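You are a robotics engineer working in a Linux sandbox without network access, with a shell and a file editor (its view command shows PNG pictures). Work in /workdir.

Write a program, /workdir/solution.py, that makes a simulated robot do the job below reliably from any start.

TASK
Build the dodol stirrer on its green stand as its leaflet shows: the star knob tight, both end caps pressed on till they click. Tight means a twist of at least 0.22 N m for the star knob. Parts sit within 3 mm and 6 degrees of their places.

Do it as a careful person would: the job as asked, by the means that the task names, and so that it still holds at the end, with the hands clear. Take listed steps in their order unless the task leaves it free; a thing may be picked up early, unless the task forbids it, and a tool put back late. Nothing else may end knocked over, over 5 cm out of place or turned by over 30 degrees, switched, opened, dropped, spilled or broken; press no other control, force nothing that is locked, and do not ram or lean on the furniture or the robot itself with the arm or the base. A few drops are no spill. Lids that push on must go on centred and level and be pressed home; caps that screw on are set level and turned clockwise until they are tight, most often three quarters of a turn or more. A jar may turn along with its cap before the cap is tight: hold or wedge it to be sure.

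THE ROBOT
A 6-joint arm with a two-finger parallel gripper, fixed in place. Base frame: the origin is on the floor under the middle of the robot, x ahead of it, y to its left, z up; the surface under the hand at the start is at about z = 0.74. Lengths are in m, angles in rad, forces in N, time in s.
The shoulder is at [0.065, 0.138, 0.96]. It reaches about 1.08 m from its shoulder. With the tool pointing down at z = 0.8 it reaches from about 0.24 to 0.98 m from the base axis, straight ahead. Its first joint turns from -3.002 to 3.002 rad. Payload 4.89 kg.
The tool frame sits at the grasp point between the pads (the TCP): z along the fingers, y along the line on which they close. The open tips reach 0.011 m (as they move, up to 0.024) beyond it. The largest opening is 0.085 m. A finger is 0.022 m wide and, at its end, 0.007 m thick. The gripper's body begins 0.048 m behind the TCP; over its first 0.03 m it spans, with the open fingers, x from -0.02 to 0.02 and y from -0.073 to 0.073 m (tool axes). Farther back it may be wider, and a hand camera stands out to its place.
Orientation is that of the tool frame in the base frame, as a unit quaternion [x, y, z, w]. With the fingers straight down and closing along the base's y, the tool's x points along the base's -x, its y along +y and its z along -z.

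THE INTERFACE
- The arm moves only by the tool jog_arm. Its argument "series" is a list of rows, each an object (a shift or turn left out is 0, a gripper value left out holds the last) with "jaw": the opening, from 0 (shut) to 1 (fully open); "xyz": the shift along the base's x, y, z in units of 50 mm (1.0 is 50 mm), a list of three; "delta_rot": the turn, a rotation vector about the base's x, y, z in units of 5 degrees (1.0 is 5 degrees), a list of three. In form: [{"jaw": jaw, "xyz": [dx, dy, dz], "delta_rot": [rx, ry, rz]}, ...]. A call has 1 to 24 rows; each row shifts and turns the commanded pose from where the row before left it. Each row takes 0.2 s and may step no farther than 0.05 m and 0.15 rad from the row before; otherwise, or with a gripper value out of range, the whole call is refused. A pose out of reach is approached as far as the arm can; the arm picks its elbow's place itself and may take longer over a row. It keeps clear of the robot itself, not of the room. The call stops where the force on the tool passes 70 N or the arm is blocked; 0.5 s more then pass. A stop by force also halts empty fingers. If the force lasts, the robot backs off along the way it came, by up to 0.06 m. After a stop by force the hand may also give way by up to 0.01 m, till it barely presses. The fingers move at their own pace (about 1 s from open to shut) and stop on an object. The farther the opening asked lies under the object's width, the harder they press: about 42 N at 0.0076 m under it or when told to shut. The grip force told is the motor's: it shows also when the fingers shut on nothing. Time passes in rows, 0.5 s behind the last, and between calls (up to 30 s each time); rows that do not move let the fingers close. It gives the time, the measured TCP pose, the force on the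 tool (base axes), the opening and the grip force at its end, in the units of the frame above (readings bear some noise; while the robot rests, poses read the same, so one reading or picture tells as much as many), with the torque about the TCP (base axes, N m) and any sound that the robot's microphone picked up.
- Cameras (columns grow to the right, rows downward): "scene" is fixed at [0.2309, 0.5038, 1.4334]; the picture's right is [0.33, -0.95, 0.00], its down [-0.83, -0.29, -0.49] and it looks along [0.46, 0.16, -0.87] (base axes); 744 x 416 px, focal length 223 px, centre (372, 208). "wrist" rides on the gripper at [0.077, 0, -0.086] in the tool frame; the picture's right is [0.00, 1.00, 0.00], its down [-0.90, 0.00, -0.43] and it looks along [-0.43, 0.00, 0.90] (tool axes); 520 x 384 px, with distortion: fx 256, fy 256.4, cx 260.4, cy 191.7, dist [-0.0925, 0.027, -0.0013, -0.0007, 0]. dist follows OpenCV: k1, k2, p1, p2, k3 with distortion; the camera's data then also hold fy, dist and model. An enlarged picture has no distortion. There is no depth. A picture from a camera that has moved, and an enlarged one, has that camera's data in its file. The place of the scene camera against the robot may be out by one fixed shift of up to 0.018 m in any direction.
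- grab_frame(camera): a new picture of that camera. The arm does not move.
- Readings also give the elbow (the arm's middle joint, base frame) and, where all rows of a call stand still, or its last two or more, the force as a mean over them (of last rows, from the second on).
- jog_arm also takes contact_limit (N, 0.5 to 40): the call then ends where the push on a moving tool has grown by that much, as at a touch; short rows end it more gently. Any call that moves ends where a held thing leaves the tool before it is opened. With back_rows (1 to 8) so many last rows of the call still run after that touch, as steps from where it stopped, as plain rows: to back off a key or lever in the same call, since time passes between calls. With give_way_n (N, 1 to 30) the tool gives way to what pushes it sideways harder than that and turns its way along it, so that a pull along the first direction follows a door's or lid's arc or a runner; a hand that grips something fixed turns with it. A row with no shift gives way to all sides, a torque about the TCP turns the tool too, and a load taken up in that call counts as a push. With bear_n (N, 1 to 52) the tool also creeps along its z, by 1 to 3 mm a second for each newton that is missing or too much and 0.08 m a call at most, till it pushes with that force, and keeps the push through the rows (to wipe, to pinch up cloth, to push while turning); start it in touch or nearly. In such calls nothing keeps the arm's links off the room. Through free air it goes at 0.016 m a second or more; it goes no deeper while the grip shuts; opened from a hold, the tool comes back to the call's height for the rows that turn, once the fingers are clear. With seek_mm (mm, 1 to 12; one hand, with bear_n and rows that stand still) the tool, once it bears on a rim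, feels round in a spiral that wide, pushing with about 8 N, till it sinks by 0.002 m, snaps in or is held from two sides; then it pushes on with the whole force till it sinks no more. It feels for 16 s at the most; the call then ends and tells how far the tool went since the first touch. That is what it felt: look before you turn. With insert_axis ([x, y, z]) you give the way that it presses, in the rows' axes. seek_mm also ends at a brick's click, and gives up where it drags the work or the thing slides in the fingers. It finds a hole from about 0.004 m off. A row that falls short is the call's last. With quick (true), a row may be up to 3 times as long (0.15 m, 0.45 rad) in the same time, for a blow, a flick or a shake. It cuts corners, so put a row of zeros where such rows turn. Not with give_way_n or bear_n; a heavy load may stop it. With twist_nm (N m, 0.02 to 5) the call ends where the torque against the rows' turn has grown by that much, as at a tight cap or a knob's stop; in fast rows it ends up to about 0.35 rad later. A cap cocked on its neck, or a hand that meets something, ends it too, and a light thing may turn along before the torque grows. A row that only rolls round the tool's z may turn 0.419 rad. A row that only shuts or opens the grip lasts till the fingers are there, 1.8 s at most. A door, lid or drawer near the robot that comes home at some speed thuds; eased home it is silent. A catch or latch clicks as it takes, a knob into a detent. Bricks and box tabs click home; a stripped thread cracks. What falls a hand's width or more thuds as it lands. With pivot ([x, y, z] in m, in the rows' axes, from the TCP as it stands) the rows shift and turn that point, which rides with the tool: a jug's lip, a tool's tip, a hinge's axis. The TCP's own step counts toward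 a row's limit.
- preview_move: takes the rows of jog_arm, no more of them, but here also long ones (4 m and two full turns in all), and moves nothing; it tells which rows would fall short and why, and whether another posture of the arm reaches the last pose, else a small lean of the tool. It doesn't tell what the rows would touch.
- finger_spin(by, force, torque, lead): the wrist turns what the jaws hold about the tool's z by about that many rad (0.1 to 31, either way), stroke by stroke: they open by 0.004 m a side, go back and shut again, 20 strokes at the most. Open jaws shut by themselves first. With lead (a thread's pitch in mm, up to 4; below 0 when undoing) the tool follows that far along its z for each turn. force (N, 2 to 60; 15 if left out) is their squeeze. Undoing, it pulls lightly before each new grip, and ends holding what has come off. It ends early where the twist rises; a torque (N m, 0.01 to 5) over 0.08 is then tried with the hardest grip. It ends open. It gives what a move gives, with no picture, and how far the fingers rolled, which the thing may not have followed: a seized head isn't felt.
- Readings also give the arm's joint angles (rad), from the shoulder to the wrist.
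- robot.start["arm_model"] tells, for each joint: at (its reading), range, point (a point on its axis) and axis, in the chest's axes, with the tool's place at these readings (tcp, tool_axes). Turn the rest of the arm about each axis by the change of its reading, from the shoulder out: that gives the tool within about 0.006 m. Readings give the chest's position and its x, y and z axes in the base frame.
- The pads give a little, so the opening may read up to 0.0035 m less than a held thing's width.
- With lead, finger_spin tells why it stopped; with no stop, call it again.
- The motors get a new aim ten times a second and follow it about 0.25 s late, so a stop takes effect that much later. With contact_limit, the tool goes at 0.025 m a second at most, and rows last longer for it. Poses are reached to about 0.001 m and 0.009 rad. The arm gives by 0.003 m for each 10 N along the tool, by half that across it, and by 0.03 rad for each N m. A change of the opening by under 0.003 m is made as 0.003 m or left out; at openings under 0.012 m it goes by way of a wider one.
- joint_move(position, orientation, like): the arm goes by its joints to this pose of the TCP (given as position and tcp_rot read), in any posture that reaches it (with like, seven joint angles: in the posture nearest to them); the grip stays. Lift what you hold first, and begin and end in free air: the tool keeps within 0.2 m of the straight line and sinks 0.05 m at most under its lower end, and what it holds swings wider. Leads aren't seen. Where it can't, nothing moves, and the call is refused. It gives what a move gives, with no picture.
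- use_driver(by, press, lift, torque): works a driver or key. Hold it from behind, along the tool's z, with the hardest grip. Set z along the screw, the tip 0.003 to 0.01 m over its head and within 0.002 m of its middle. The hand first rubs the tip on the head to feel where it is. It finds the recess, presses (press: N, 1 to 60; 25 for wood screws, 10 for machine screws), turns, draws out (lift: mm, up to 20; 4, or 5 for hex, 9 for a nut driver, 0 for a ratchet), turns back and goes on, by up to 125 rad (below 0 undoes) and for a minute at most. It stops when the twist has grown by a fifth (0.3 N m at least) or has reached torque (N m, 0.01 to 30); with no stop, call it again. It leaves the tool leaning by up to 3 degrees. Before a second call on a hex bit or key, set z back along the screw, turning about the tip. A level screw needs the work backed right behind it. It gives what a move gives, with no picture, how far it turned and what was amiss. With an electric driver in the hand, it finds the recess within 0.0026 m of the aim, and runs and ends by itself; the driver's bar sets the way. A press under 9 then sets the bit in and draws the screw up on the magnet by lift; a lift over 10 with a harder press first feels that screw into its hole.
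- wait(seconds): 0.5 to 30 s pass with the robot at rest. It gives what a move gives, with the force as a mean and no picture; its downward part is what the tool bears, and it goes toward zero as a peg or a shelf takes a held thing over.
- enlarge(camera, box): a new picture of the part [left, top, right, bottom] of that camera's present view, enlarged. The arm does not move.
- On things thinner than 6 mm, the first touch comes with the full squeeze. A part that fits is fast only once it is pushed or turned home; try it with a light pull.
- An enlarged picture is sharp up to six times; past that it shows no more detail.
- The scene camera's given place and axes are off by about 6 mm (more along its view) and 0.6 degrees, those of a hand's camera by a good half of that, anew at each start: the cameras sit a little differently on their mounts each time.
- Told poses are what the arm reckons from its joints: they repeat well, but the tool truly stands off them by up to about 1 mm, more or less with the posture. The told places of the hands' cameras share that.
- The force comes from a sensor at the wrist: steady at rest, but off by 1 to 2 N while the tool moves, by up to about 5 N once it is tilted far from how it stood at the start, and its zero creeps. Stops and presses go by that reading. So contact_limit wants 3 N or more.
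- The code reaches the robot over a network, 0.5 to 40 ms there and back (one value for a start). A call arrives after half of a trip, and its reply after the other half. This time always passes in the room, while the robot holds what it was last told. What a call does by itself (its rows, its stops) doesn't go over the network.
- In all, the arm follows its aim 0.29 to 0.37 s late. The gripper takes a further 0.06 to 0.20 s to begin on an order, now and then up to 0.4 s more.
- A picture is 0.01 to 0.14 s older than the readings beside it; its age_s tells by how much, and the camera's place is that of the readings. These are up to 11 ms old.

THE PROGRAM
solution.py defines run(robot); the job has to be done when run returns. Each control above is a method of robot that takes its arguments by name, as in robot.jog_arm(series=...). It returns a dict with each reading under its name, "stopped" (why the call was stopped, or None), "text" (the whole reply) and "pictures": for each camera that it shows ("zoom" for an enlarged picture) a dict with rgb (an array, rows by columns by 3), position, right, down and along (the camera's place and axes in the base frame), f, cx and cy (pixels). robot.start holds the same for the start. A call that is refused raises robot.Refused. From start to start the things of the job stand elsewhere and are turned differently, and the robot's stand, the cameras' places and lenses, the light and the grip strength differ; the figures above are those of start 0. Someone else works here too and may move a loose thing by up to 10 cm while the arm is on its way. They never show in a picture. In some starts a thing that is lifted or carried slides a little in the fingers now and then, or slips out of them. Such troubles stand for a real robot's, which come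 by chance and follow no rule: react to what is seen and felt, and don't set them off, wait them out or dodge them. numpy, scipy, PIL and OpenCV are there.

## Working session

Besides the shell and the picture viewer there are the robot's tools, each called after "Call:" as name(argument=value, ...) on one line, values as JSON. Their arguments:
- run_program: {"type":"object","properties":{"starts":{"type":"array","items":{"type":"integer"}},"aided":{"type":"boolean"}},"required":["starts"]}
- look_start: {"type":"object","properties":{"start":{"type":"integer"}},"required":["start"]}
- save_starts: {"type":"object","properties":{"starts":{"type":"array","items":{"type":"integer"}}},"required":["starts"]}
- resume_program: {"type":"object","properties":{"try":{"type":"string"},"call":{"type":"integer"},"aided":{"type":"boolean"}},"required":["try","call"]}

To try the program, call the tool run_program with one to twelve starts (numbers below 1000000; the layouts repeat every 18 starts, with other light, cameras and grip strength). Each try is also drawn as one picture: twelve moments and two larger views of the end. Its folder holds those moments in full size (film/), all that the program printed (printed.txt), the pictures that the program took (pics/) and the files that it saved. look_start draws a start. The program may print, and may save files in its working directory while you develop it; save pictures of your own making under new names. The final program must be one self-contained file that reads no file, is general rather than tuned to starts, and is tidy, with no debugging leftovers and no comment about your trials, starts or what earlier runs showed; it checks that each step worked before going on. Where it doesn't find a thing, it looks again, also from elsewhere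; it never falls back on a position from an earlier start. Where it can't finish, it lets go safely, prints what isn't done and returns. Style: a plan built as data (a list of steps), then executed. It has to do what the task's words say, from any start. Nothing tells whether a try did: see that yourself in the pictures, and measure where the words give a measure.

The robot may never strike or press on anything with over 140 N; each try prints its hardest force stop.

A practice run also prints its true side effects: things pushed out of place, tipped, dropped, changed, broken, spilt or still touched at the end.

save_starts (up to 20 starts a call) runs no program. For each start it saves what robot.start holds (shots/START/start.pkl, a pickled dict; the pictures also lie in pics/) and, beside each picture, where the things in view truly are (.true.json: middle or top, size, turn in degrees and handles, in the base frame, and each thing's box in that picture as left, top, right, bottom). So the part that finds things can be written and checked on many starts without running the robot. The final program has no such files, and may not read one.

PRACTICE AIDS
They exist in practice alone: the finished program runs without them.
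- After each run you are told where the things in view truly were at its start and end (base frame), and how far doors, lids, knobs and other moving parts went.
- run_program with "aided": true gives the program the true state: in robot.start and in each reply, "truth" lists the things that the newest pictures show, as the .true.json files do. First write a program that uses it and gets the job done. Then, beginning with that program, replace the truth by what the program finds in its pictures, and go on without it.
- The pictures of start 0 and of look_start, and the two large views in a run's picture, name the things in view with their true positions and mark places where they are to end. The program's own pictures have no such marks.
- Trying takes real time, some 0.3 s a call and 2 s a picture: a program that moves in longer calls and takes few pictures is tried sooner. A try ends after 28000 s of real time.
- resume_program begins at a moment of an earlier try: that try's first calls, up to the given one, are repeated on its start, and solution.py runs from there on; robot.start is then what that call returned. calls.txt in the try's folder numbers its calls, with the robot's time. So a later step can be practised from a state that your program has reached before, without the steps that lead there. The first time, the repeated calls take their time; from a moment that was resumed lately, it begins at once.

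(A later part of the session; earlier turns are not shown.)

```bash
cd /workdir/dev; cat p7_grips.py p8_survey.py
```

```text
from p6_motion import *  # DEV


# ---------------------------------------------------------------- choosing grips

def across(middle, width, face, headings, depths, cost=0.0, asides=(0,)):
    """Pinches whose closing line is level when the thing stands upright.

    `face` is the height and breadth of what the pads touch (no breadth: a round side). The fingertips pass its middle by
    one of the depths, the pads being set aside by one of the asides. Sizes are in mm, headings in degrees.
    """
    return [(np.array(middle), bearing(h * DEG), -EZ, width, face, depths, asides, cost) for h in headings]


def endways(middle, width, face, depths, cost):
    return [(np.array(middle), EZ, EX, width, face, depths, (0,), cost)]


JAW_CLEARANCE = 8 * MM
ASIDES = (0, -3.5, 3.5, -7, 7)
CAP_PINCHES = across((0, 0, 7.5), 18, (12, 0), [0], (1, 3, 5.5), 0, ASIDES) + endways((0, 0, 8), 16, (14, 14), (3, 7), 2)
PINCHES = {
    PAN: across((0, 0, 20), 10, (22, 0), range(0, 180, 15), (7, 12)),
    SHAFT: across((0, 0, 101), 12, (24, 0), range(0, 360, 15), (5, 10))
    + across((0, 0, 67), 12, (30, 0), range(0, 360, 15), (5, 10), 0.3),
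    PADDLE: across((0, 0, 56), 16, (14, 20), [90], (3, 6)) + across((0, 0, 56), 50, (14, 14), [0], (1, 3.5, 6, 9), 0.6, ASIDES)
    + across((0, 0, 36), 42, (20, 4), [0], (1, 2.5, 4, 6), 1.5, ASIDES),
    ARM: [pinch for x, cost in ((87, 0), (98, 0.3), (110, 1), (33, 2))
          for pinch in across((x, 0, 6.5), 44, (12, 20), [90], (0, 2.5, 5), cost)]
    + across((AXLE_X, 0, 64), 8, (24, 0), range(0, 180, 30), (13,), 3) + endways((100, 0, 6.5), 13, (20, 20), (12,), 3),
    KNOB: across((0, 0, 20), 35.6, (10, 16), [30], (1, 4, 7), 0, ASIDES) + endways((0, 0, 13.5), 27, (16, 16), (4, 8), 2),
    BUSH: across((0, 0, 18), 31.6, (9, 0), [0], (1.5, 4, 7), 0, ASIDES) + endways((0, 0, 11.5), 23, (16, 16), (4, 8), 2),
    LARGE: across((0, 0, 16), 26.9, (11, 20), [0], (0, 2.5, 4.6)) + endways((30, 0, 5), 10, (14, 14), (7,), 3),
    SMALL: across((0, 0, 51), 14.1, (13, 13), [0], (2.5, 5.4)) + across((0, 0, 33), 24, (20, 0), range(0, 90, 15), (4, 10), 0.2),
    CRANK: across((0, 0, 7), 26.9, (12, 20), [90], (0, 3, 5.5)) + across((28, 0, 4), 17.8, (6, 20), [90], (0.5, 2.7, 6), 1.5)
    + across((54.2, 0, 36), 20.6, (16, 0), range(0, 180, 30), (9,), 3),
    YELLOW: CAP_PINCHES, BLUE: CAP_PINCHES,
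}


class Grip:
    """A way to hold a kind: the tool's pose in the thing's frame, the width between the pads and what speaks against it."""

    def __init__(self, kind, T, width, cost):
        self.kind, self.T, self.width, self.cost = kind, T, width, cost
        self.slant = np.arccos(np.clip(-T[2, 2], -1, 1))

    def clear(self, opening, back=np.zeros(3)):
        """Whether the hand, drawn back by a shift in the thing's frame, keeps off the thing."""
        points = apply(inv(moved(self.T, back)), self.kind.shape.cloud(max(1.5 * MM, self.kind.shape.radius / 30)))
        return not Hand.at(opening).touches(points, 0.7 * MM)

    def fits(self):
        return self.clear(self.width + 3 * MM) and self.clear(self.width + 9 * MM)


@functools.cache
def grips(kind):
    """All the grips of a kind. The less of their face the pads cover, the more a grip costs."""
    found = []
    grid = np.stack(np.meshgrid(*[np.linspace(-0.5, 0.5, 9)] * 2), -1).reshape(-1, 2)
    for middle, axis, down, width, face, depths, asides, cost in PINCHES[kind]:
        touched = (grid * face) @ [down, np.cross(axis, down)]
        angles = np.arange(-24, 24) * 7.5 * DEG if kind.fold or down[2] else [0]
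        signs = (1,) if kind.fold % 2 == 0 and down[2] and kind is not SHAFT else (1, -1)
        for angle, sign, depth, aside in itertools.product(angles, signs, depths, asides):
            y, z = sign * axis, rot(angle * axis) @ down
            x = np.cross(y, z)
            inside = np.minimum(depth - touched @ z, 11 - np.abs(touched @ x - aside))
            share = np.clip(inside / 2.5, 0, 1).mean()
            if share > 0.25:
                T = pose(np.array([x, y, z]).T, (middle + aside * x + depth * z) * MM - tip_reach(width * MM) * z)
                found.append(Grip(kind, T, width * MM, cost + 4 * (1 - share) ** 2 + 0.06 * abs(aside)))
    return found


@functools.cache
def grip_table(kind):
    return [np.array([getattr(grip, name) for grip in grips(kind)]) for name in ('T', 'width', 'slant', 'cost')]


def twins(kind, T):
    """The poses that put a thing in the same place. The shaft's square tells its three arms apart."""
    if kind.fold == 0 and tilt(T) > 2 * DEG:
        T = T @ spin(np.arctan2(T[2, 1], T[2, 0]))
    count = 1 if kind is SHAFT else kind.fold or 24
    return [T @ spin(2 * np.pi * k / count) for k in range(count)]


def way_out(tool):
    """The steepest direction in which the pads slide off what they hold."""
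    return unit(EZ - tool[2, 1] * tool[:3, 1])


def awkwardness(rise):
    """What speaks against a hand whose axes rise by so much: leaning fingers, and one finger lower than the other."""
    lean, slope = np.arccos(np.clip(-rise[..., 2], -1, 1)), np.abs(rise[..., 1])
    return np.where((lean < 70 * DEG) & (slope < 0.65), 0.5 * (lean / (45 * DEG)) ** 2 + 2 * slope ** 2, np.inf)


def jaw_room(space, tool, width):
    """How wide to open round a thing at a tool pose, narrowly where room is short: (cost, opening)."""
    best = np.inf, width + JAW_CLEARANCE
    shut = space.hand_gap(tool, width)
    poses = [tool] if abs(tool[2, 1]) < 0.05 else [tool, moved(tool, 25 * MM * way_out(tool))]
    for clearance, cost in ((JAW_CLEARANCE, 0), (JAW_CLEARANCE / 2, 1.5)):
        if shut >= 1 and cost + 2.5 / shut < best[0]:
            gap = min(shut, *(space.hand_gap(T, width + clearance) for T in poses))
            best = min(best, (cost + 2.5 / gap if gap >= 1 else np.inf, width + clearance))
    return best


def strain(space, tool, width):
    """What speaks against closing or opening the hand at a pose; infinite where it can't be done."""
    cost = awkwardness(tool[2, :3])
    if cost < np.inf:
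        cost = cost + jaw_room(space, tool, width)[0]
    if cost == np.inf:
        return np.inf
    low, high = space.arm.joints(tool), space.arm.joints(moved(tool, 0.09 * EZ))
    room = 0 if low is None or high is None else min(space.arm_gap(low), space.arm_gap(high))
    if room < 2:
        return np.inf
    return cost + 4 / room - 0.5 + 0.004 * low[5] ** 4 + 0.1 / high[2] ** 2


class Place:
    """A pose in which a thing may be taken or left, with what each grip costs there.

    The thing may be let go above it by `drop`; `slant_cost` speaks against grips that are not along its axis.
    `entry` is the depth of the opening that it has to go down there.
    """

    def __init__(self, kind, T, space, cost=0.0, drop=0.0, slant_cost=0.0, entry=0.0):
        self.kind, self.T, self.space, self.step = kind, T, space, None
        self.cost, self.drop, self.slant_cost, self.entry = cost, drop, slant_cost, entry
        self.twins = np.array(twins(kind, moved(T, drop * EZ)))
        self.known = {}

    def bounds(self):
        """The least that each grip can cost with each twin, judged by the hand's lean and its outermost points alone."""
        poses, widths, slants, _ = grip_table(self.kind)
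        rise = np.einsum('tj,gjk->gtk', self.twins[:, 2, :3], poses[:, :3, :3])
        bounds = awkwardness(rise) + self.slant_cost * (slants[:, None] / (45 * DEG)) ** 2
        for width in np.unique(widths):
            g, t = np.nonzero(np.isfinite(bounds) & (widths == width)[:, None])
            tools = self.twins[t] @ poses[g]
            points = Hand.at(width).extremes @ tools[:, :3, :3].transpose(0, 2, 1) + tools[:, None, :3, 3]
            sunk = (points[..., 2] < self.space.ground(points) + 0.5 * MM).any(1)
            bounds[g[sunk], t[sunk]] = np.inf
        return bounds

    def hold(self, number):
        """The cost of a grip here, and the twin of the thing's pose that it goes with."""
        if number not in self.known:
            self.known[number] = self.best_twin(grips(self.kind)[number], self.twins[np.isfinite(self.bounds[number])])
        return self.known[number]

    def best_twin(self, grip, poses):
        for cost, k in sorted((strain(self.space, T @ grip.T, grip.width), k) for k, T in enumerate(poses)):
            back = poses[k][:3, :3].T @ way_out(poses[k] @ grip.T)
            if cost < np.inf and all(grip.clear(grip.width + JAW_CLEARANCE, way * MM * back) for way in (10, 30)):
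                return cost + self.slant_cost * (grip.slant / (45 * DEG)) ** 2, poses[k]
        return np.inf, None


def hop(start, end, limit=np.inf):
    """The cheapest grip that serves at two places: (cost, number of the grip)."""
    best = limit, None
    if limit > end.cost:
        own, last = grip_table(start.kind)[3] + end.cost, end.bounds.min(1)
        least = own + start.bounds.min(1) + last
        for number in np.argsort(least):
            if least[number] + 0.3 >= best[0]:
                break
            if grips(start.kind)[number].fits and own[number] + start.hold(number)[0] + last[number] < best[0]:
                best = min(best, (own[number] + start.hold(number)[0] + end.hold(number)[0], number), key=lambda option: option[0])
    return (np.inf, None) if best[1] is None else best


def ease(thing, space):
    """The cost of the best grip on a thing where it lies."""
    place = Place(thing.kind, thing.T, space)
    return hop(place, place)[0]


def free_spots(space, room, radius, count):
    """Places on the bare table with the most room round them and within easy reach."""
    points = table_grid(room.frame, (-0.45, room.side - 0.02), (room.front, 0.1))
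    bare = np.pad(space.ground(points) < TABLE_Z + 0.5 * MM, 1)
    around = 3 * MM * cv2.distanceTransform(bare.astype(np.uint8), cv2.DIST_L2, 5)[1:-1, 1:-1]
    reach = np.linalg.norm((points - space.arm.base)[..., :2], axis=-1)
    merit = np.minimum(around - radius, 0.09) - 0.3 * np.maximum(np.abs(reach - 0.58) - 0.08, 0)
    merit -= 0.04 * np.linalg.norm(points - room.frame[:3, 3], axis=-1)
    merit[around < radius + 15 * MM] = -np.inf
    spots = []
    while len(spots) < count and merit.max() > -np.inf:
        spots.append(points.reshape(-1, 3)[merit.argmax()])
        merit[np.linalg.norm(points - spots[-1], axis=-1) < 0.15] = -np.inf
    return spots


def resting_places(kind, space, spots, lying):
    """Places where a thing may wait on the table, upright or lying."""
    places = []
    drops = (0, 3, 6) if kind in (YELLOW, BLUE, KNOB) and not lying else (0,)
    on_side = [R for R in rests(kind) if abs(R[2, 2]) < 0.7]
    R = max(on_side, key=lambda R: ((kind.shape.corners - kind.weight_at) @ R[2]).min()) if lying else np.eye(3)
    count = 8 if lying else 1 if kind.fold in (0, 6) else 4
    period = 2 * np.pi / (1 if lying or kind is SHAFT else kind.fold or 1)
    for (rank, spot), k, drop in itertools.product(enumerate(spots), range(count), drops):
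        turn = spin(k * period / count)[:3, :3] @ R
        T = pose(turn, spot - turn @ kind.shape.middle)
        T[2, 3] += TABLE_Z - apply(T, kind.shape.corners)[:, 2].min()
        places.append(Place(kind, T, space, 0.2 * rank + 0.15 * drop, drop * MM))
    return places


def way_to(start, goals, stages, toll):
    """The first hop on the cheapest way to one of the goals: (cost, number of the grip, place).

    `stages` makes the lists of places to change grip at, the better sort first; each change costs the toll.
    """
    def cheapest(place, ends, limit=np.inf):
        best = np.inf, None, None
        for end, further in ends:
            cost, number = hop(place, end, min(limit, best[0]) - further)
            best = min(best, (cost + further, number, end), key=lambda option: option[0])
        return best

    ends = [(goal, 0.0) for goal in goals]
    best = cheapest(start, ends)
    for rank, stage in enumerate(stages):
        if best[0] > (rank + 1) * (toll + 1):
            onward = [(place, toll + cheapest(place, ends, best[0] - toll)[0]) for place in stage()]
            onward = sorted((end for end in onward if end[1] < np.inf), key=lambda end: end[1])
            best = min(best, cheapest(start, onward, best[0]), key=lambda option: option[0])
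            ends = ends + onward[:6]
    return best
from p7_grips import *  # DEV


# ---------------------------------------------------------------- keeping track of the things

class Lost(Trouble):
    """A thing isn't where it was thought to be."""


INVENTORY = [(BOARD, 1), (PAN, 1), (ARM, 1), (LARGE, 1), (SMALL, 1), (BUSH, 1), (YELLOW, 1), (BLUE, 1), (KNOB, 1),
             (PADDLE, 3), (CRANK, 1), (SHAFT, 1)]
# Points of the table to look at, in the stand's frame, each with the direction to look from; a round for each attempt.
SURVEY = [[((0.28, -0.24), 90), ((0.3, 0.08), 90), ((-0.03, 0.02), 90), ((-0.15, -0.25), 90)],
          [((0.4, 0.15), 30), ((0.42, -0.2), 0), ((0.1, -0.1), 180), ((-0.32, 0.05), 130), ((-0.25, -0.3), 180)]]
NEARBY = np.array([0.1, 0.1, 0.15, 0.006, 0.006, 0.002])


class Lookout:
    """Moves the hand's camera about and keeps the room's model true to what the cameras show."""

    def __init__(self, driver):
        self.driver = driver
        self.room = None
        self.wide_views = []

    def space(self, without=(), besides=()):
        return Space(self.room, self.driver.arm, without, besides)

    def find_stand(self):
        """Finds the stand in the scene camera's picture, swinging the arm out of the way if need be."""
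        driver, nothing = self.driver, Room(None)
        for swing_by in (0, 0.5, -1.0):
            if swing_by:
                high = driver.arm.tool_pose(driver.joints + swing_by * np.eye(6)[0])
                driver.straight(moved(high, max(TABLE_Z + 0.38 - high[2, 3], 0) * EZ))
            view = driver.enlarge('scene', [0, 0, driver.scene.width, driver.scene.height])
            for score, T in find(STAND, [view], nothing, table_grid(shift(z=TABLE_Z), (-1.05, 1.05), (-1.05, 1.05))):
                return spin(heading(T), (*T[:2, 3], TABLE_Z)), view
        raise Trouble('the stand is not to be seen')

    def view_from(self, point, distance, azimuth):
        """Brings the camera to a pose near the one asked from which it sees a point; tells whether there is one."""
        space, arm = self.space(), self.driver.arm
        changes = itertools.product((1, 0.85, 1.2), (0, 12, 24, 36, -12), (0, 20, -20, 40, -40, 70, -70))
        for scale, pitch, turn in sorted(changes, key=lambda c: 100 * abs(1 - c[0]) + abs(c[1]) + 0.5 * abs(c[2])):
            T = viewpoint(point, scale * distance, heading(self.room.frame) + (azimuth + turn) * DEG, pitch * DEG)
            q = arm.joints(T)
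            if q is not None and min(space.arm_gap(q), space.hand_gap(T, self.driver.width, 15)) >= 12:
                if self.driver.travel(T, space):
                    return True
        return False

    def sweep_table(self, stops):
        """Wide pictures of the table from both cameras."""
        driver, frame, views = self.driver, self.room.frame, []
        lens = driver.eye('wrist')
        for point, azimuth in stops:
            if self.view_from(apply(frame, (*point, 0)), 0.52, azimuth):
                views.append(driver.panorama('wrist', np.array([0, 0, lens.width, 0.65 * lens.height]), 2.9))
        pixels = driver.scene.project(apply(frame, list(itertools.product((-0.3, 0.6), (-0.42, 0.28), (0, 0.1)))))
        return views + [driver.panorama('scene', np.r_[pixels.min(0), pixels.max(0)], 3.0)]

    def first_look(self):
        """Finds the stand, the walls and all the parts, and learns how the cameras sit."""
        driver, cameras = self.driver, self.driver.cameras
        rough, first_view = self.find_stand()
        stand = Thing(STAND, rough)
        room = self.room = Room(stand)
        views = self.sweep_table(SURVEY[0])
        for camera in cameras.values():
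            camera.table = table_tone([view for view in views if view.source is camera], room.frame)
        room.things.append(Thing(LEAFLET, find_leaflet(views, room.frame)))
        for azimuth in (180, 90, 0, -50):
            if self.view_from(apply(room.frame, 0.05 * EX), 0.38, azimuth):
                views.append(driver.close_up('wrist', apply(rough, STAND.shape.corners)))
        near = [view for view in views if view.source is cameras['wrist']]
        room.things = [stand]
        _, T = sighting(STAND, stand.middle, near, Room(None), 'upright', 0.04)
        stand.T = spin(heading(T), (*T[:2, 3], TABLE_Z))
        calibrate([stand], near, [cameras['wrist']], [6, 4, 3, 2, 1.5, 1, 0.7], room)
        cameras['scene'].mount = inv(first_view.told) @ stand.T @ inv(rough) @ first_view.told
        calibrate([stand], views, list(cameras.values()), [4, 3, 2, 1], room)
        room.things.append(Thing(LEAFLET, find_leaflet(views, room.frame)))
        room.side = table_edge(views, room.frame, (0.42, 0.75), (-0.42, 0.3))
        room.back = table_edge(views, room.frame @ spin(np.pi / 2), (0.22, 0.5), (-0.5, -0.28))
        self.search(views, INVENTORY[:3])
        marks = [thing for thing in room.things if thing.kind is STAND or thing.level]
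        calibrate(marks, views, list(cameras.values()), [3, 2, 1.5, 1, 0.7, 0.5], room)
        stand.views = near
        self.take_stock(views)

    def missing(self):
        return [(kind, count - len(self.room.all(kind))) for kind, count in INVENTORY if len(self.room.all(kind)) < count]

    def search(self, views, wanted):
        room = self.room
        region = table_grid(room.frame, (-0.6, room.side + 0.02), (-0.47, room.back))
        for kind, count in wanted:
            for score, T in find(kind, views, room, region, count):
                thing = Thing(kind, T, views)
                room.things.append(thing)
                self.settle(thing)
                note('found', kind.name, score, thing)  # LOG

    def take_stock(self, views=()):
        """Makes sure of the loose things and finds the missing ones, from further viewpoints if need be."""
        room, views = self.room, list(views)
        for stops in SURVEY[bool(views):] + [None]:
            if views:
                for thing in [thing for thing in room.things if thing.loose]:
                    if not self.still_there(thing, views):
                        note('gone', thing.kind.name)  # LOG
                        room.things.remove(thing)
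                self.search(views, self.missing())
                if not self.missing():
                    break
            if stops:
                room.unseen_height = UNSEEN_HEIGHT
                views += self.sweep_table(stops)
        room.unseen_height = 0.0
        snapshot(self, views)  # LOG

    def still_there(self, thing, views):
        others = self.room.faces_near(thing.middle, thing.kind.shape.radius, [thing])
        T, support = refine(thing.kind, thing.T, views, [2, 1, 0.8], NEARBY, others)
        return support > 0.35 and apart(thing.kind, T, thing.T) < 6 * MM

    def settle(self, thing):
        """Where a thing is about to lie flat on what is under it, makes its pose exactly that."""
        kind, thing.level = thing.kind, False
        space = self.space([thing])
        down = -thing.T[2, :3]
        turns = [spin(a)[:3, :3] for a in np.arange(0, 2 * np.pi, 2 * np.pi / (kind.fold or 360))]
        flat = max((turn @ -R[2] for R in rests(kind) for turn in turns), key=lambda way: way @ down)
        off = np.arccos(np.clip(flat @ down, -1, 1))
        T = turned(thing.T, swing(thing.T[:3, :3] @ flat, -EZ), thing.middle)
        points = apply(T, kind.shape.corners)
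        feet = points[points[:, 2] < points[:, 2].min() + 0.6 * MM]
        ground = space.ground(feet + 0.08 * (feet.mean(0) - feet))
        level = min(TABLE_Z + np.array([0, 8 * MM, 10 * MM]), key=lambda z: abs(z - np.median(ground)))
        even = np.abs(ground - level).max() < 0.7 * MM
        slack = max(2.5 * MM / kind.shape.radius, 2 * DEG) if even else 0.5 * MM / kind.shape.radius
        if kind is BOARD or off < slack and abs(feet[0, 2] - level) < (7 if even else 1.5) * MM:
            T[2, 3] += (TABLE_Z if kind is BOARD else level) - points[:, 2].min()
            others = self.room.faces_near(thing.middle, kind.shape.radius, [thing])
            thing.T, thing.level = refine(kind, T, thing.views, [2, 1, 0.6], ON_LEVEL, others)[0], True

    def glance(self, points, margin=8 * MM):
        return self.driver.close_up('wrist', (np.asarray(points)[:, None] + margin * sphere(8)).reshape(-1, 3))

    def observe(self, thing):
        """Takes a picture of a loose thing from where the hand is, and fits its pose anew."""
        kind = thing.kind
        view = self.glance(apply(thing.T, kind.shape.corners))
        others = self.room.faces_near(thing.middle, kind.shape.radius, [thing])
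        T, support = refine(kind, thing.T, [view], [4, 2.5, 1.5, 0.9, 0.6], NEARBY, others)
        paint = paint_share(kind, T, [view], others)
        note('observe', kind.name, support, paint, apart(kind, T, thing.T) / MM, view=view, show=[(kind, T)])  # LOG
        if support < 0.25 or paint < 0.3:
            raise Lost(f'the {kind.name} is not where it was seen')
        thing.views = (thing.views if apart(kind, T, thing.T) < 4 * MM else []) + [view]
        thing.T = refine(kind, T, thing.views, [1.2, 0.8, 0.5], FREE, others)[0]
        self.settle(thing)
        note('   now', thing, truth=True)  # LOG
```

```bash
cd /workdir/dev; cat p9_work.py devlog.py build.py
```

```text
from p8_survey import *  # DEV


# ---------------------------------------------------------------- the plan

@dataclasses.dataclass
class Step:
    """One part to fit. Lengths are in mm, angles in degrees from the line that leads from the ring to the post."""
    kind: Kind
    parent: Kind            # what it goes on
    seat: tuple             # its origin in the parent's frame
    entry: float            # how far above its seat it first meets something
    heading: float = 0.0
    follows: tuple = None   # (kind, ratio): it has to turn that much with another part
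    finish: str = None      # what makes it fast
    thing: Thing = None


def leaflet_plan():
    return [
        Step(PAN, STAND, (0, 0, 10), 13),
        Step(SHAFT, PAN, (0, 0, 4.5), 30),
        *(Step(PADDLE, SHAFT, tuple(SLOT_X * bearing(a * DEG) + 0.2 * EZ), 49, a, (SHAFT, 1)) for a in (0, 120, -120)),
        Step(ARM, STAND, (0, 0, 104), 27),
        Step(KNOB, STAND, (STUD_X, 0, 117), 14, finish='screw'),
        Step(BUSH, SHAFT, (0, 0, 89.5), 57),
        Step(LARGE, SHAFT, (0, 0, 113.5), 33, 0, (SHAFT, 1)),
        Step(SMALL, ARM, (AXLE_X, 0, 24), 69, 15, (LARGE, -28 / 12)),
        Step(CRANK, SMALL, (0, 0, 44.2), 24, -75, (SMALL, 1)),
        Step(YELLOW, SHAFT, (0, 0, 136.2), 11, finish='press'),
        Step(BLUE, ARM, (AXLE_X, 0, 82.2), 11, finish='press'),
    ]


# ---------------------------------------------------------------- doing the work

KNOB_TORQUE = 0.32
IN_HAND = np.array([0.03, 0.05, 0.02, 0.003, 0.0005, 0.002])
AS_TAKEN = np.array([0.006, 0.01, 0.006, 0.002, 0.0005, 0.0002])
ON_SEAT = np.array([1e-6, 1e-6, 0.06, 0.002, 0.002, 1e-6])


class Worker:
    def __init__(self, robot, plan):
        self.driver = Driver(robot)
        self.lookout = Lookout(self.driver)
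        self.plan = plan
        self.held = self.grip = None

    @property
    def room(self):
        return self.lookout.room

    # ---- where things go

    def step_of(self, kind):
        return next(step for step in self.plan if step.kind is kind)

    def seat(self, step):
        """The pose that a step's part is to have, given the parts that are in place."""
        zero = heading(self.room.frame)
        parent = self.room.stand.T if step.parent is STAND else self.pose_of(self.step_of(step.parent))
        turn = step.heading * DEG
        if step.follows:
            leader = self.step_of(step.follows[0])
            turn += step.follows[1] * wrap(heading(self.pose_of(leader)) - zero - leader.heading * DEG)
        return spin(zero + turn, apply(parent, np.array(step.seat) * MM))

    def pose_of(self, step):
        return step.thing.T if step.thing else self.seat(step)

    def to_come(self):
        """The parts that are still to be fitted, as they will stand."""
        return [Thing(step.kind, self.seat(step)) for step in self.plan if not step.thing]

    def stages(self, thing, space):
        """Makers of the places at which a thing may be put down on its way: upright, then lying."""
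        kind, room = thing.kind, self.room
        spots = functools.cache(lambda: free_spots(self.lookout.space([thing], self.to_come()), room, kind.shape.radius, 2))

        def upright():
            if kind is not PADDLE:
                return resting_places(kind, space, spots(), False)
            holders = [room.one(BOARD).T @ H for H in HOLDERS if room.all(BOARD)]
            return [Place(kind, T, space, 0.05 * drop, drop * MM, entry=49 * MM) for T in holders for drop in (0, 8)
                    if space.ground(apply(T, np.outer([-0.015, 0, 0.015], EX))).max() < TABLE_Z + 12 * MM]

        return [upright] if kind in (PAN, LARGE, ARM) else [upright, lambda: resting_places(kind, space, spots(), True)]

    def next_hop(self, thing, step, toll, without=()):
        """How to take a thing towards its seat, or with no step to anywhere out of the way: (cost, number of the grip, place)."""
        space = self.lookout.space([thing, *without])
        start, stages = Place(thing.kind, thing.T, space), self.stages(thing, space)
        if step is None:
            return way_to(start, stages[0](), stages[1:], toll)
        goal = Place(step.kind, self.seat(step), space, slant_cost=500 if step.finish == 'screw' else 2, entry=step.entry * MM)
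        goal.step = step
        return way_to(start, [goal], stages, toll)

    def in_the_way(self):
        """The loose things that lie where the stirrer will stand, or so near that they could hardly be taken later."""
        ghosts = self.to_come()
        for thing in [thing for thing in self.room.things if thing.loose and thing.kind is not PAN]:
            if np.linalg.norm(thing.middle - self.room.frame[:3, 3]) < 0.3:
                spaces = self.lookout.space([thing]), self.lookout.space([thing], ghosts[:1])
                points = apply(thing.T, thing.kind.shape.cloud())
                under = (Space.alone(self.room, ghosts[:1]).gap(points * [1, 1, 0] + (TABLE_Z + 12 * MM) * EZ) < 7)
                now, later = (ease(thing, space) for space in spaces)
                if under or later > now + 2:
                    yield thing

    # ---- taking and carrying

    def load(self):
        return None if self.held is None else apply(self.grip, self.held.kind.shape.cloud(max(4 * MM, self.held.kind.shape.radius / 14)))

    def above(self, tool, space, least, opening):
        """The first pose over a tool pose at which the hand and its load are well clear of everything."""
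        best = -np.inf, None
        for rise in least + np.arange(0, 0.2, 0.02):
            T = moved(tool, rise * EZ)
            q = self.driver.arm.joints(T, 0.0)
            if q is not None:
                gap = min(space.hand_gap(T, opening, 12), space.arm_gap(q), 12 if self.held is None else space.gap(apply(T, self.load()), 12))
                best = max(best, (gap, T), key=lambda option: option[0])
                if gap >= 12:
                    break
        if best[1] is None:
            raise Trouble('out of reach')
        return best[1]

    def go_over(self, tool, least, opening=None):
        space = self.lookout.space([self.held])
        T = self.above(tool, space, least, self.driver.width if opening is None else opening)
        if not self.driver.travel(T, space, self.load(), opening):
            raise Trouble('no free way')

    def withdraw(self):
        """Raises the hand till it, and what it holds, is in free air."""
        tool = self.driver.tool
        T = self.above(tool, self.lookout.space([self.held]), 0.06, self.driver.width)
        start = moved(tool, 20 * MM * (EZ if self.held else way_out(tool)))
        T = moved(T, (start[:3, 3] - tool[:3, 3]) * [1, 1, 0])
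        stopped = self.driver.follow(self.driver.line(tool, start, 7 * MM) + self.driver.line(start, T, 20 * MM))
        if stopped:
            raise Trouble(stopped)

    def pick(self, thing, choose):
        """Takes a thing with the grip that `choose` gives; returns the place that the grip was chosen for."""
        driver, kind = self.driver, thing.kind
        for _ in range(3):
            planned = thing.T
            cost, number, place = choose()
            if number is None:
                raise Blocked(thing)
            grip = grips(kind)[number]
            twin = inv(planned) @ Place(kind, planned, place.space).hold(number)[1]
            note('pick', kind.name, cost, 'w', grip.width / MM, 'slant', grip.slant / DEG, 'to', place.T, place.step is not None)  # LOG
            tool = planned @ twin @ grip.T
            self.go_over(tool, 0.08, jaw_room(place.space, tool, grip.width)[1])
            self.lookout.observe(thing)
            tool = nearest_twin(kind, thing.T, planned) @ twin @ grip.T
            if apart(kind, thing.T, planned) < 2.5 * MM and strain(place.space, tool, grip.width) < np.inf:
                break
        else:
            raise Trouble(f'no steady view of the {kind.name}')
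        top = apply(thing.T, kind.shape.corners)[:, 2].max() if kind not in (PAN, ARM, CRANK) else 0
        rise = max(top - apply(tool, Hand.at(grip.width).extremes)[:, 2].min() + 8 * MM, 30 * MM)
        driver.straight(moved(tool, rise * way_out(tool)), 25 * MM)
        self.lookout.observe(thing)
        if apart(kind, thing.T, planned) > 5 * MM:
            raise Trouble(f'the {kind.name} has moved')
        thing.T = nearest_twin(kind, thing.T, planned) @ twin
        tool = thing.T @ grip.T
        driver.straight(moved(tool, rise * way_out(tool)))
        stopped = driver.straight(tool, 5 * MM, contact_limit=8)
        short = (driver.tool[:3, 3] - tool[:3, 3]) @ way_out(tool)
        note('down', stopped, short / MM, (driver.tool[:3, 3] - tool[:3, 3]) / MM, driver.reply['wrist_force'])  # LOG
        if stopped:
            driver.straight(moved(driver.tool, (1.2 * MM if short < 3 * MM else rise) * way_out(tool)))
            if short >= 3 * MM:
                raise Trouble(f'the fingers met something at the {kind.name}')
        driver.set_jaws(0.0)
        note('shut', driver.width / MM, driver.reply['grip_force'], driver.reply['wrist_force'])  # LOG
        if abs(driver.width - grip.width + MM) > 3.5 * MM:
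            self.let_go(grip.width, place.space)
            raise Trouble(f'a bad grip on the {kind.name}')
        self.held, self.width = thing, driver.width
        self.grip = moved(inv(grip.T), (inv(driver.tool) @ tool)[:3, 3] * [1, 0, 1])
        thing.fitted, thing.level, thing.views = False, False, []
        self.withdraw()
        return place

    def let_go(self, width, space):
        self.driver.set_jaws(jaw_room(space, moved(self.driver.tool, 2 * MM * EZ), width)[1])
        self.held = None
        self.withdraw()

    def check_hold(self, also=()):
        """Looks at the held thing, and at more points, and finds how it sits in the fingers now. Gives the picture."""
        driver, thing = self.driver, self.held
        kind = thing.kind
        if driver.width < self.width - 5 * MM:
            raise Lost(f'the {kind.name} left the fingers')
        view = self.lookout.glance([*apply(driver.tool @ self.grip, kind.shape.corners), *also], 4 * MM)
        expected = view.tool @ self.grip
        others = self.room.faces_near(apply(expected, kind.shape.middle), kind.shape.radius, [thing])
        T, support = refine(kind, expected, [view], [3, 2, 1.2, 0.8, 0.5], IN_HAND, others, frame=view.tool)
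        slid = inv(view.tool) @ T @ inv(self.grip)
        note('hold', kind.name, support, slid[:3, 3] / MM, rotvec(slid) / DEG, driver.width / MM, view=view, show=[(kind, T)])  # LOG
        if abs(slid[2, 3]) < 1.5 * MM and np.linalg.norm(rotvec(slid)) < 2.5 * DEG:
            T, support = refine(kind, expected, [view], [1.5, 1, 0.6, 0.4], AS_TAKEN, others, frame=view.tool)
            slid = inv(view.tool) @ T @ inv(self.grip)  # LOG
            note('    ', support, slid[:3, 3] / MM, rotvec(slid) / DEG)  # LOG
        thing.T, self.grip = T, inv(view.tool) @ T
        return view

    # ---- putting down and fitting

    def put(self, place):
        """Brings the held thing to a place and lets it go there."""
        driver, thing, step = self.driver, self.held, place.step
        kind = thing.kind
        self.check_hold()
        grip = Grip(kind, inv(self.grip), self.width, 0)
        twin = min(twins(kind, place.T), key=lambda T: strain(place.space, moved(T, (place.drop + MM) * EZ) @ grip.T, self.width))
        twin = inv(place.T) @ twin
        parent = self.room.one(BOARD) if not step else self.room.stand if step.parent is STAND else self.step_of(step.parent).thing
        from_parent = inv(parent.T) @ place.T
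        goal = lambda: (self.seat(step) if step else parent.T @ from_parent if place.entry else place.T) @ twin
        self.go_over(goal() @ grip.T, place.entry + 0.035)
        for rise in (place.entry + 0.02, place.entry + 4 * MM):
            mouth = apply(goal(), kind.shape.corners * [1, 1, 0]) + place.entry * EZ
            view = self.check_hold([*mouth, *(mouth - 0.02 * EZ)] if place.entry else ())
            if place.entry:
                self.locate(parent, view)
            self.carry(moved(goal(), rise * EZ), 10 * MM)
        short = self.lower(goal(), place.drop)
        if step and step.finish:
            getattr(self, step.finish)(step, goal())
        elif short > 1.5 * MM:
            short = self.coax(goal(), place.drop)
        thing.T = goal()
        self.let_go(self.width, place.space)
        if step:
            step.thing, thing.fitted = thing, True
            thing.T = thing.T @ inv(twin)
            self.verify(step)
        else:
            self.lookout.observe(thing)

    def carry(self, T, step, **options):
        """Moves the held thing straight to a pose."""
        return self.driver.straight(T @ inv(self.grip), step, **options)

    def locate(self, thing, view):
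        """Fits the place and heading of a thing that stands at a known height to a picture."""
        others = self.room.faces_near(thing.middle, thing.kind.shape.radius, [thing])
        T, support = refine(thing.kind, thing.T, [view], [2, 1.2, 0.8, 0.5], ON_SEAT, others)
        note('parent', thing.kind.name, support, (T[:3, 3] - thing.T[:3, 3]) / MM, wrap(heading(T) - heading(thing.T)) / DEG, view=view, show=[(thing.kind, T), (self.held.kind, self.held.T)] if self.held else [(thing.kind, T)])  # LOG
        if support > 0.25:
            thing.T = T
        return support

    def height_over(self, T):
        return (self.driver.tool @ self.grip)[2, 3] - T[2, 3]

    def lower(self, T, drop):
        """Lowers the held thing till it stands on something; gives the height that it is short by."""
        stopped = self.carry(moved(T, (drop - 1.5 * MM) * EZ), 3 * MM, contact_limit=8)
        note('lower', stopped, ((self.driver.tool @ self.grip)[:3, 3] - T[:3, 3]) / MM, self.driver.reply['wrist_force'], self.driver.reply['torque'])  # LOG
        return self.height_over(T) - drop

    def coax(self, T, drop):
        """Feels for the opening that the held thing has missed."""
        for _ in range(2):
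            self.driver.follow([self.driver.tool] * 2, bear_n=15, seek_mm=3, insert_axis=[0, 0, -1])
            note('seek', self.driver.reply['stopped'], ((self.driver.tool @ self.grip)[:3, 3] - T[:3, 3]) / MM, self.driver.reply['wrist_force'], self.driver.reply['text'][-250:])  # LOG
            if self.height_over(T) - drop < 1.5 * MM:
                break
        return self.height_over(T) - drop

    def screw(self, step, T):
        driver = self.driver
        for _ in range(4):
            driver.reply = driver.robot.finger_spin(by=25, force=25, torque=KNOB_TORQUE, lead=1.25)
            note('spin', self.height_over(T) / MM, driver.reply['text'])  # LOG
            if driver.reply['stopped']:
                break

    def press(self, step, T):
        driver = self.driver
        self.carry(moved(T, -9 * MM * EZ), 1.5 * MM, contact_limit=30)
        note('press', self.height_over(T) / MM, driver.reply['text'])  # LOG

    def verify(self, step):
        thing = step.thing
        view = self.lookout.glance(apply(thing.T, thing.kind.shape.corners))
        others = self.room.faces_near(thing.middle, thing.kind.shape.radius, [thing])
        T, support = refine(thing.kind, thing.T, [view], [3, 2, 1, 0.6], NEARBY, others)
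        note('verify', thing.kind.name, support, (T[:3, 3] - thing.T[:3, 3]) / MM, rotvec(T @ inv(thing.T)) / DEG, view=view, show=[(thing.kind, T)], truth=thing)  # LOG
        self.locate(thing, view)

    # ---- the steps

    def move(self, thing, step, depth=0):
        """Takes a thing to its seat, changing grip as often as need be; with no step, only out of the way."""
        for hops in range(5):
            try:
                place = self.pick(thing, lambda: self.next_hop(thing, step, 2 + 2 * hops))
            except Blocked:
                self.make_room(thing, step, depth)
                continue
            self.put(place)
            if step is None or step.thing:
                return
        raise Trouble(f'the {thing.kind.name} does not get to its place')

    def make_room(self, thing, step, depth):
        """Moves away a loose neighbour that keeps the hand from a thing."""
        near = [other for other in self.room.things if other.loose and other is not thing]
        near.sort(key=lambda other: np.linalg.norm(other.middle - thing.middle) - other.kind.shape.radius)
        for count in (1, 2, 3) if depth < 2 else ():
            for others in itertools.combinations(near[:4], count):
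                if self.next_hop(thing, step, 2, others)[1] is not None:
                    return self.move(others[0], None, depth + 1)
        raise Trouble(f'no way to take the {thing.kind.name}')

    def do(self, step):
        if step.kind is PAN:
            while things := list(self.in_the_way()):
                self.move(min(things, key=lambda thing: ease(thing, self.lookout.space([thing]))), None)
        things = [thing for thing in self.room.all(step.kind) if thing.loose]
        if not things:
            raise Lost(f'the {step.kind.name} is not to be found')
        self.move(min(things, key=lambda thing: ease(thing, self.lookout.space([thing])) + 3 * tilt(thing.T)), step)

    def recover(self, trouble):
        self.withdraw()
        if self.held and self.driver.width < self.width - 5 * MM:
            self.room.things.remove(self.held)
            self.held = None
        if self.held:
            raise trouble
        self.lookout.take_stock()


class Blocked(Trouble):
    """There is no room for the hand at a thing."""


def run(robot):
    plan = leaflet_plan()
    worker = Worker(robot, plan)
    begin(worker)  # LOG
    try:
        worker.lookout.first_look()
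        for step in plan:
            for attempts_left in range(4, -1, -1):
                try:
                    worker.do(step)
                    break
                except Trouble as trouble:
                    note('TROUBLE', step.kind.name, trouble)  # LOG
                    if not attempts_left:
                        raise
                    worker.recover(trouble)
    except Trouble as trouble:
        print(f'Stopped: {trouble}. Not done:', ', '.join(step.kind.name for step in plan if not step.thing))
    finish(worker)  # LOG
# development logging, pasted into the development build only
import json as _json, os as _os, pickle as _pickle, time as _time
_S = {'n': 0, 'w': None, 't0': _time.time(), 'trouble': 0}


def _fmt(x):
    if isinstance(x, Thing):
        x = x.T, getattr(x, 'level', None)
        return _fmt(x[0]) + (' level' if x[1] else '')
    if isinstance(x, np.ndarray) and x.shape == (4, 4):
        room = _S['w'].room
        L = inv(room.frame) @ x
        return '<%.1f %.1f %.1f h%.1f t%.1f>' % (*L[:3, 3] / MM, heading(L) / DEG, tilt(L) / DEG)
    if isinstance(x, (np.ndarray, list, tuple)):
        return '[' + ' '.join(_fmt(v) for v in x) + ']'
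    if isinstance(x, (float, np.floating)):
        return '%.2f' % x if abs(x) < 10 else '%.1f' % x
    return str(x)


def _draw(view, show):
    im = cv2.resize(view.rgb[:, :, ::-1], None, fx=2, fy=2, interpolation=cv2.INTER_CUBIC) if view.width < 800 else view.rgb[:, :, ::-1].copy()
    s = im.shape[1] / view.width
    for k, (kind, T) in enumerate(show):
        for u in view.project(apply(T, outline(kind.shape, T, view, count=300)[1])):
            cv2.circle(im, tuple(((u + 0.5) * s - 0.5).round().astype(int).tolist()), 1, (0, 255, 255) if k % 2 == 0 else (255, 0, 255), -1)
    return im


def _pack(view):
    return dict(jpg=cv2.imencode('.jpg', view.rgb, [1, 97, cv2.IMWRITE_JPEG_SAMPLING_FACTOR, cv2.IMWRITE_JPEG_SAMPLING_FACTOR_444])[1], told=view.told, f=view.f, centre=view.centre,
                hidden=view.hidden.astype(np.float32), cam=[k for k, c in _S['w'].driver.cameras.items() if c is view.source][0], tool=getattr(view, 'tool', None))


def _state():
    w = _S['w']
    return dict(things=[(t.kind.name, t.T, t.fitted, t.level, t is w.held) for t in w.room.things], side=w.room.side, back=w.room.back, grip=w.grip, reply={k: v for k, v in w.driver.reply.items() if k != 'pictures'},
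                cams={k: (c.mount, c.table) for k, c in w.driver.cameras.items()})


def note(*args, view=None, show=(), truth=None):
    w = _S['w']
    tag = ''
    if view is not None:
        _S['n'] += 1
        tag = ' #%d' % _S['n']
        im = _draw(view, show)
        cv2.putText(im, '%d %s %s' % (_S['n'], args[0], args[1]), (8, 30), 0, 1, (0, 0, 255), 2)
        cv2.imwrite('dbg/%03d.jpg' % _S['n'], im)
        _pickle.dump(dict(_state(), view=_pack(view), show=[(k.name, T) for k, T in show], args=_fmt(list(args))), open('dbg/%03d.pkl' % _S['n'], 'wb'))
    if args[0] == 'TROUBLE':
        _S['trouble'] += 1
        _pickle.dump(_state(), open('dbg/trouble%d.pkl' % _S['trouble'], 'wb'))
    with open('log.txt', 'a') as f:
        f.write('%4d %s%s\n' % (w.driver.reply['time_s'], ' '.join(_fmt(a) for a in args).replace('\n', ' | '), tag))


def snapshot(lookout, views):
    _S['n'] += 1
    _pickle.dump(dict(_state(), views=[_pack(v) for v in views]), open('dbg/stock%03d.pkl' % _S['n'], 'wb'))
    m = lookout.driver.cameras['wrist'].mount
    note('stock', _S['n'], 'missing', [k.name for k, _ in lookout.missing()], 'mount', rotvec(m) / DEG, m[:3, 3] / MM, 'walls', lookout.room.side * 1000, lookout.room.back * 1000)


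def begin(worker):
    _os.makedirs('dbg', exist_ok=True)
    _S['w'] = worker
    _pickle.dump({k: v for k, v in worker.driver.robot.start.items()}, open('dbg/start.pkl', 'wb'))


def finish(worker):
    note('END')
    _pickle.dump(_state(), open('dbg/end.pkl', 'wb'))
    print('sim %d s, real %d s, troubles %d' % (worker.driver.reply['time_s'], _time.time() - _S['t0'], _S['trouble']))
"""python build.py [final] : joins the parts into solution.py"""
import sys
final='final' in sys.argv
out=''
for f in 'p1_geometry p2_parts p3_fit p4_search p5_room p5b_find p6_motion p7_grips p8_survey p9_work'.split():
    lines=[l for l in open(f'/workdir/dev/{f}.py').read().split('\n') if not l.endswith('# DEV') and not (final and l.endswith('# LOG'))]
    out+=('\n\n\n' if out else '')+'\n'.join(lines).strip('\n')
if not final: out+='\n\n\n'+open('/workdir/dev/devlog.py').read()
open(sys.argv[-1] if sys.argv[-1].endswith('.py') and len(sys.argv)>1 else '/workdir/solution.py','w').write(out.rstrip('\n')+'\n')
```

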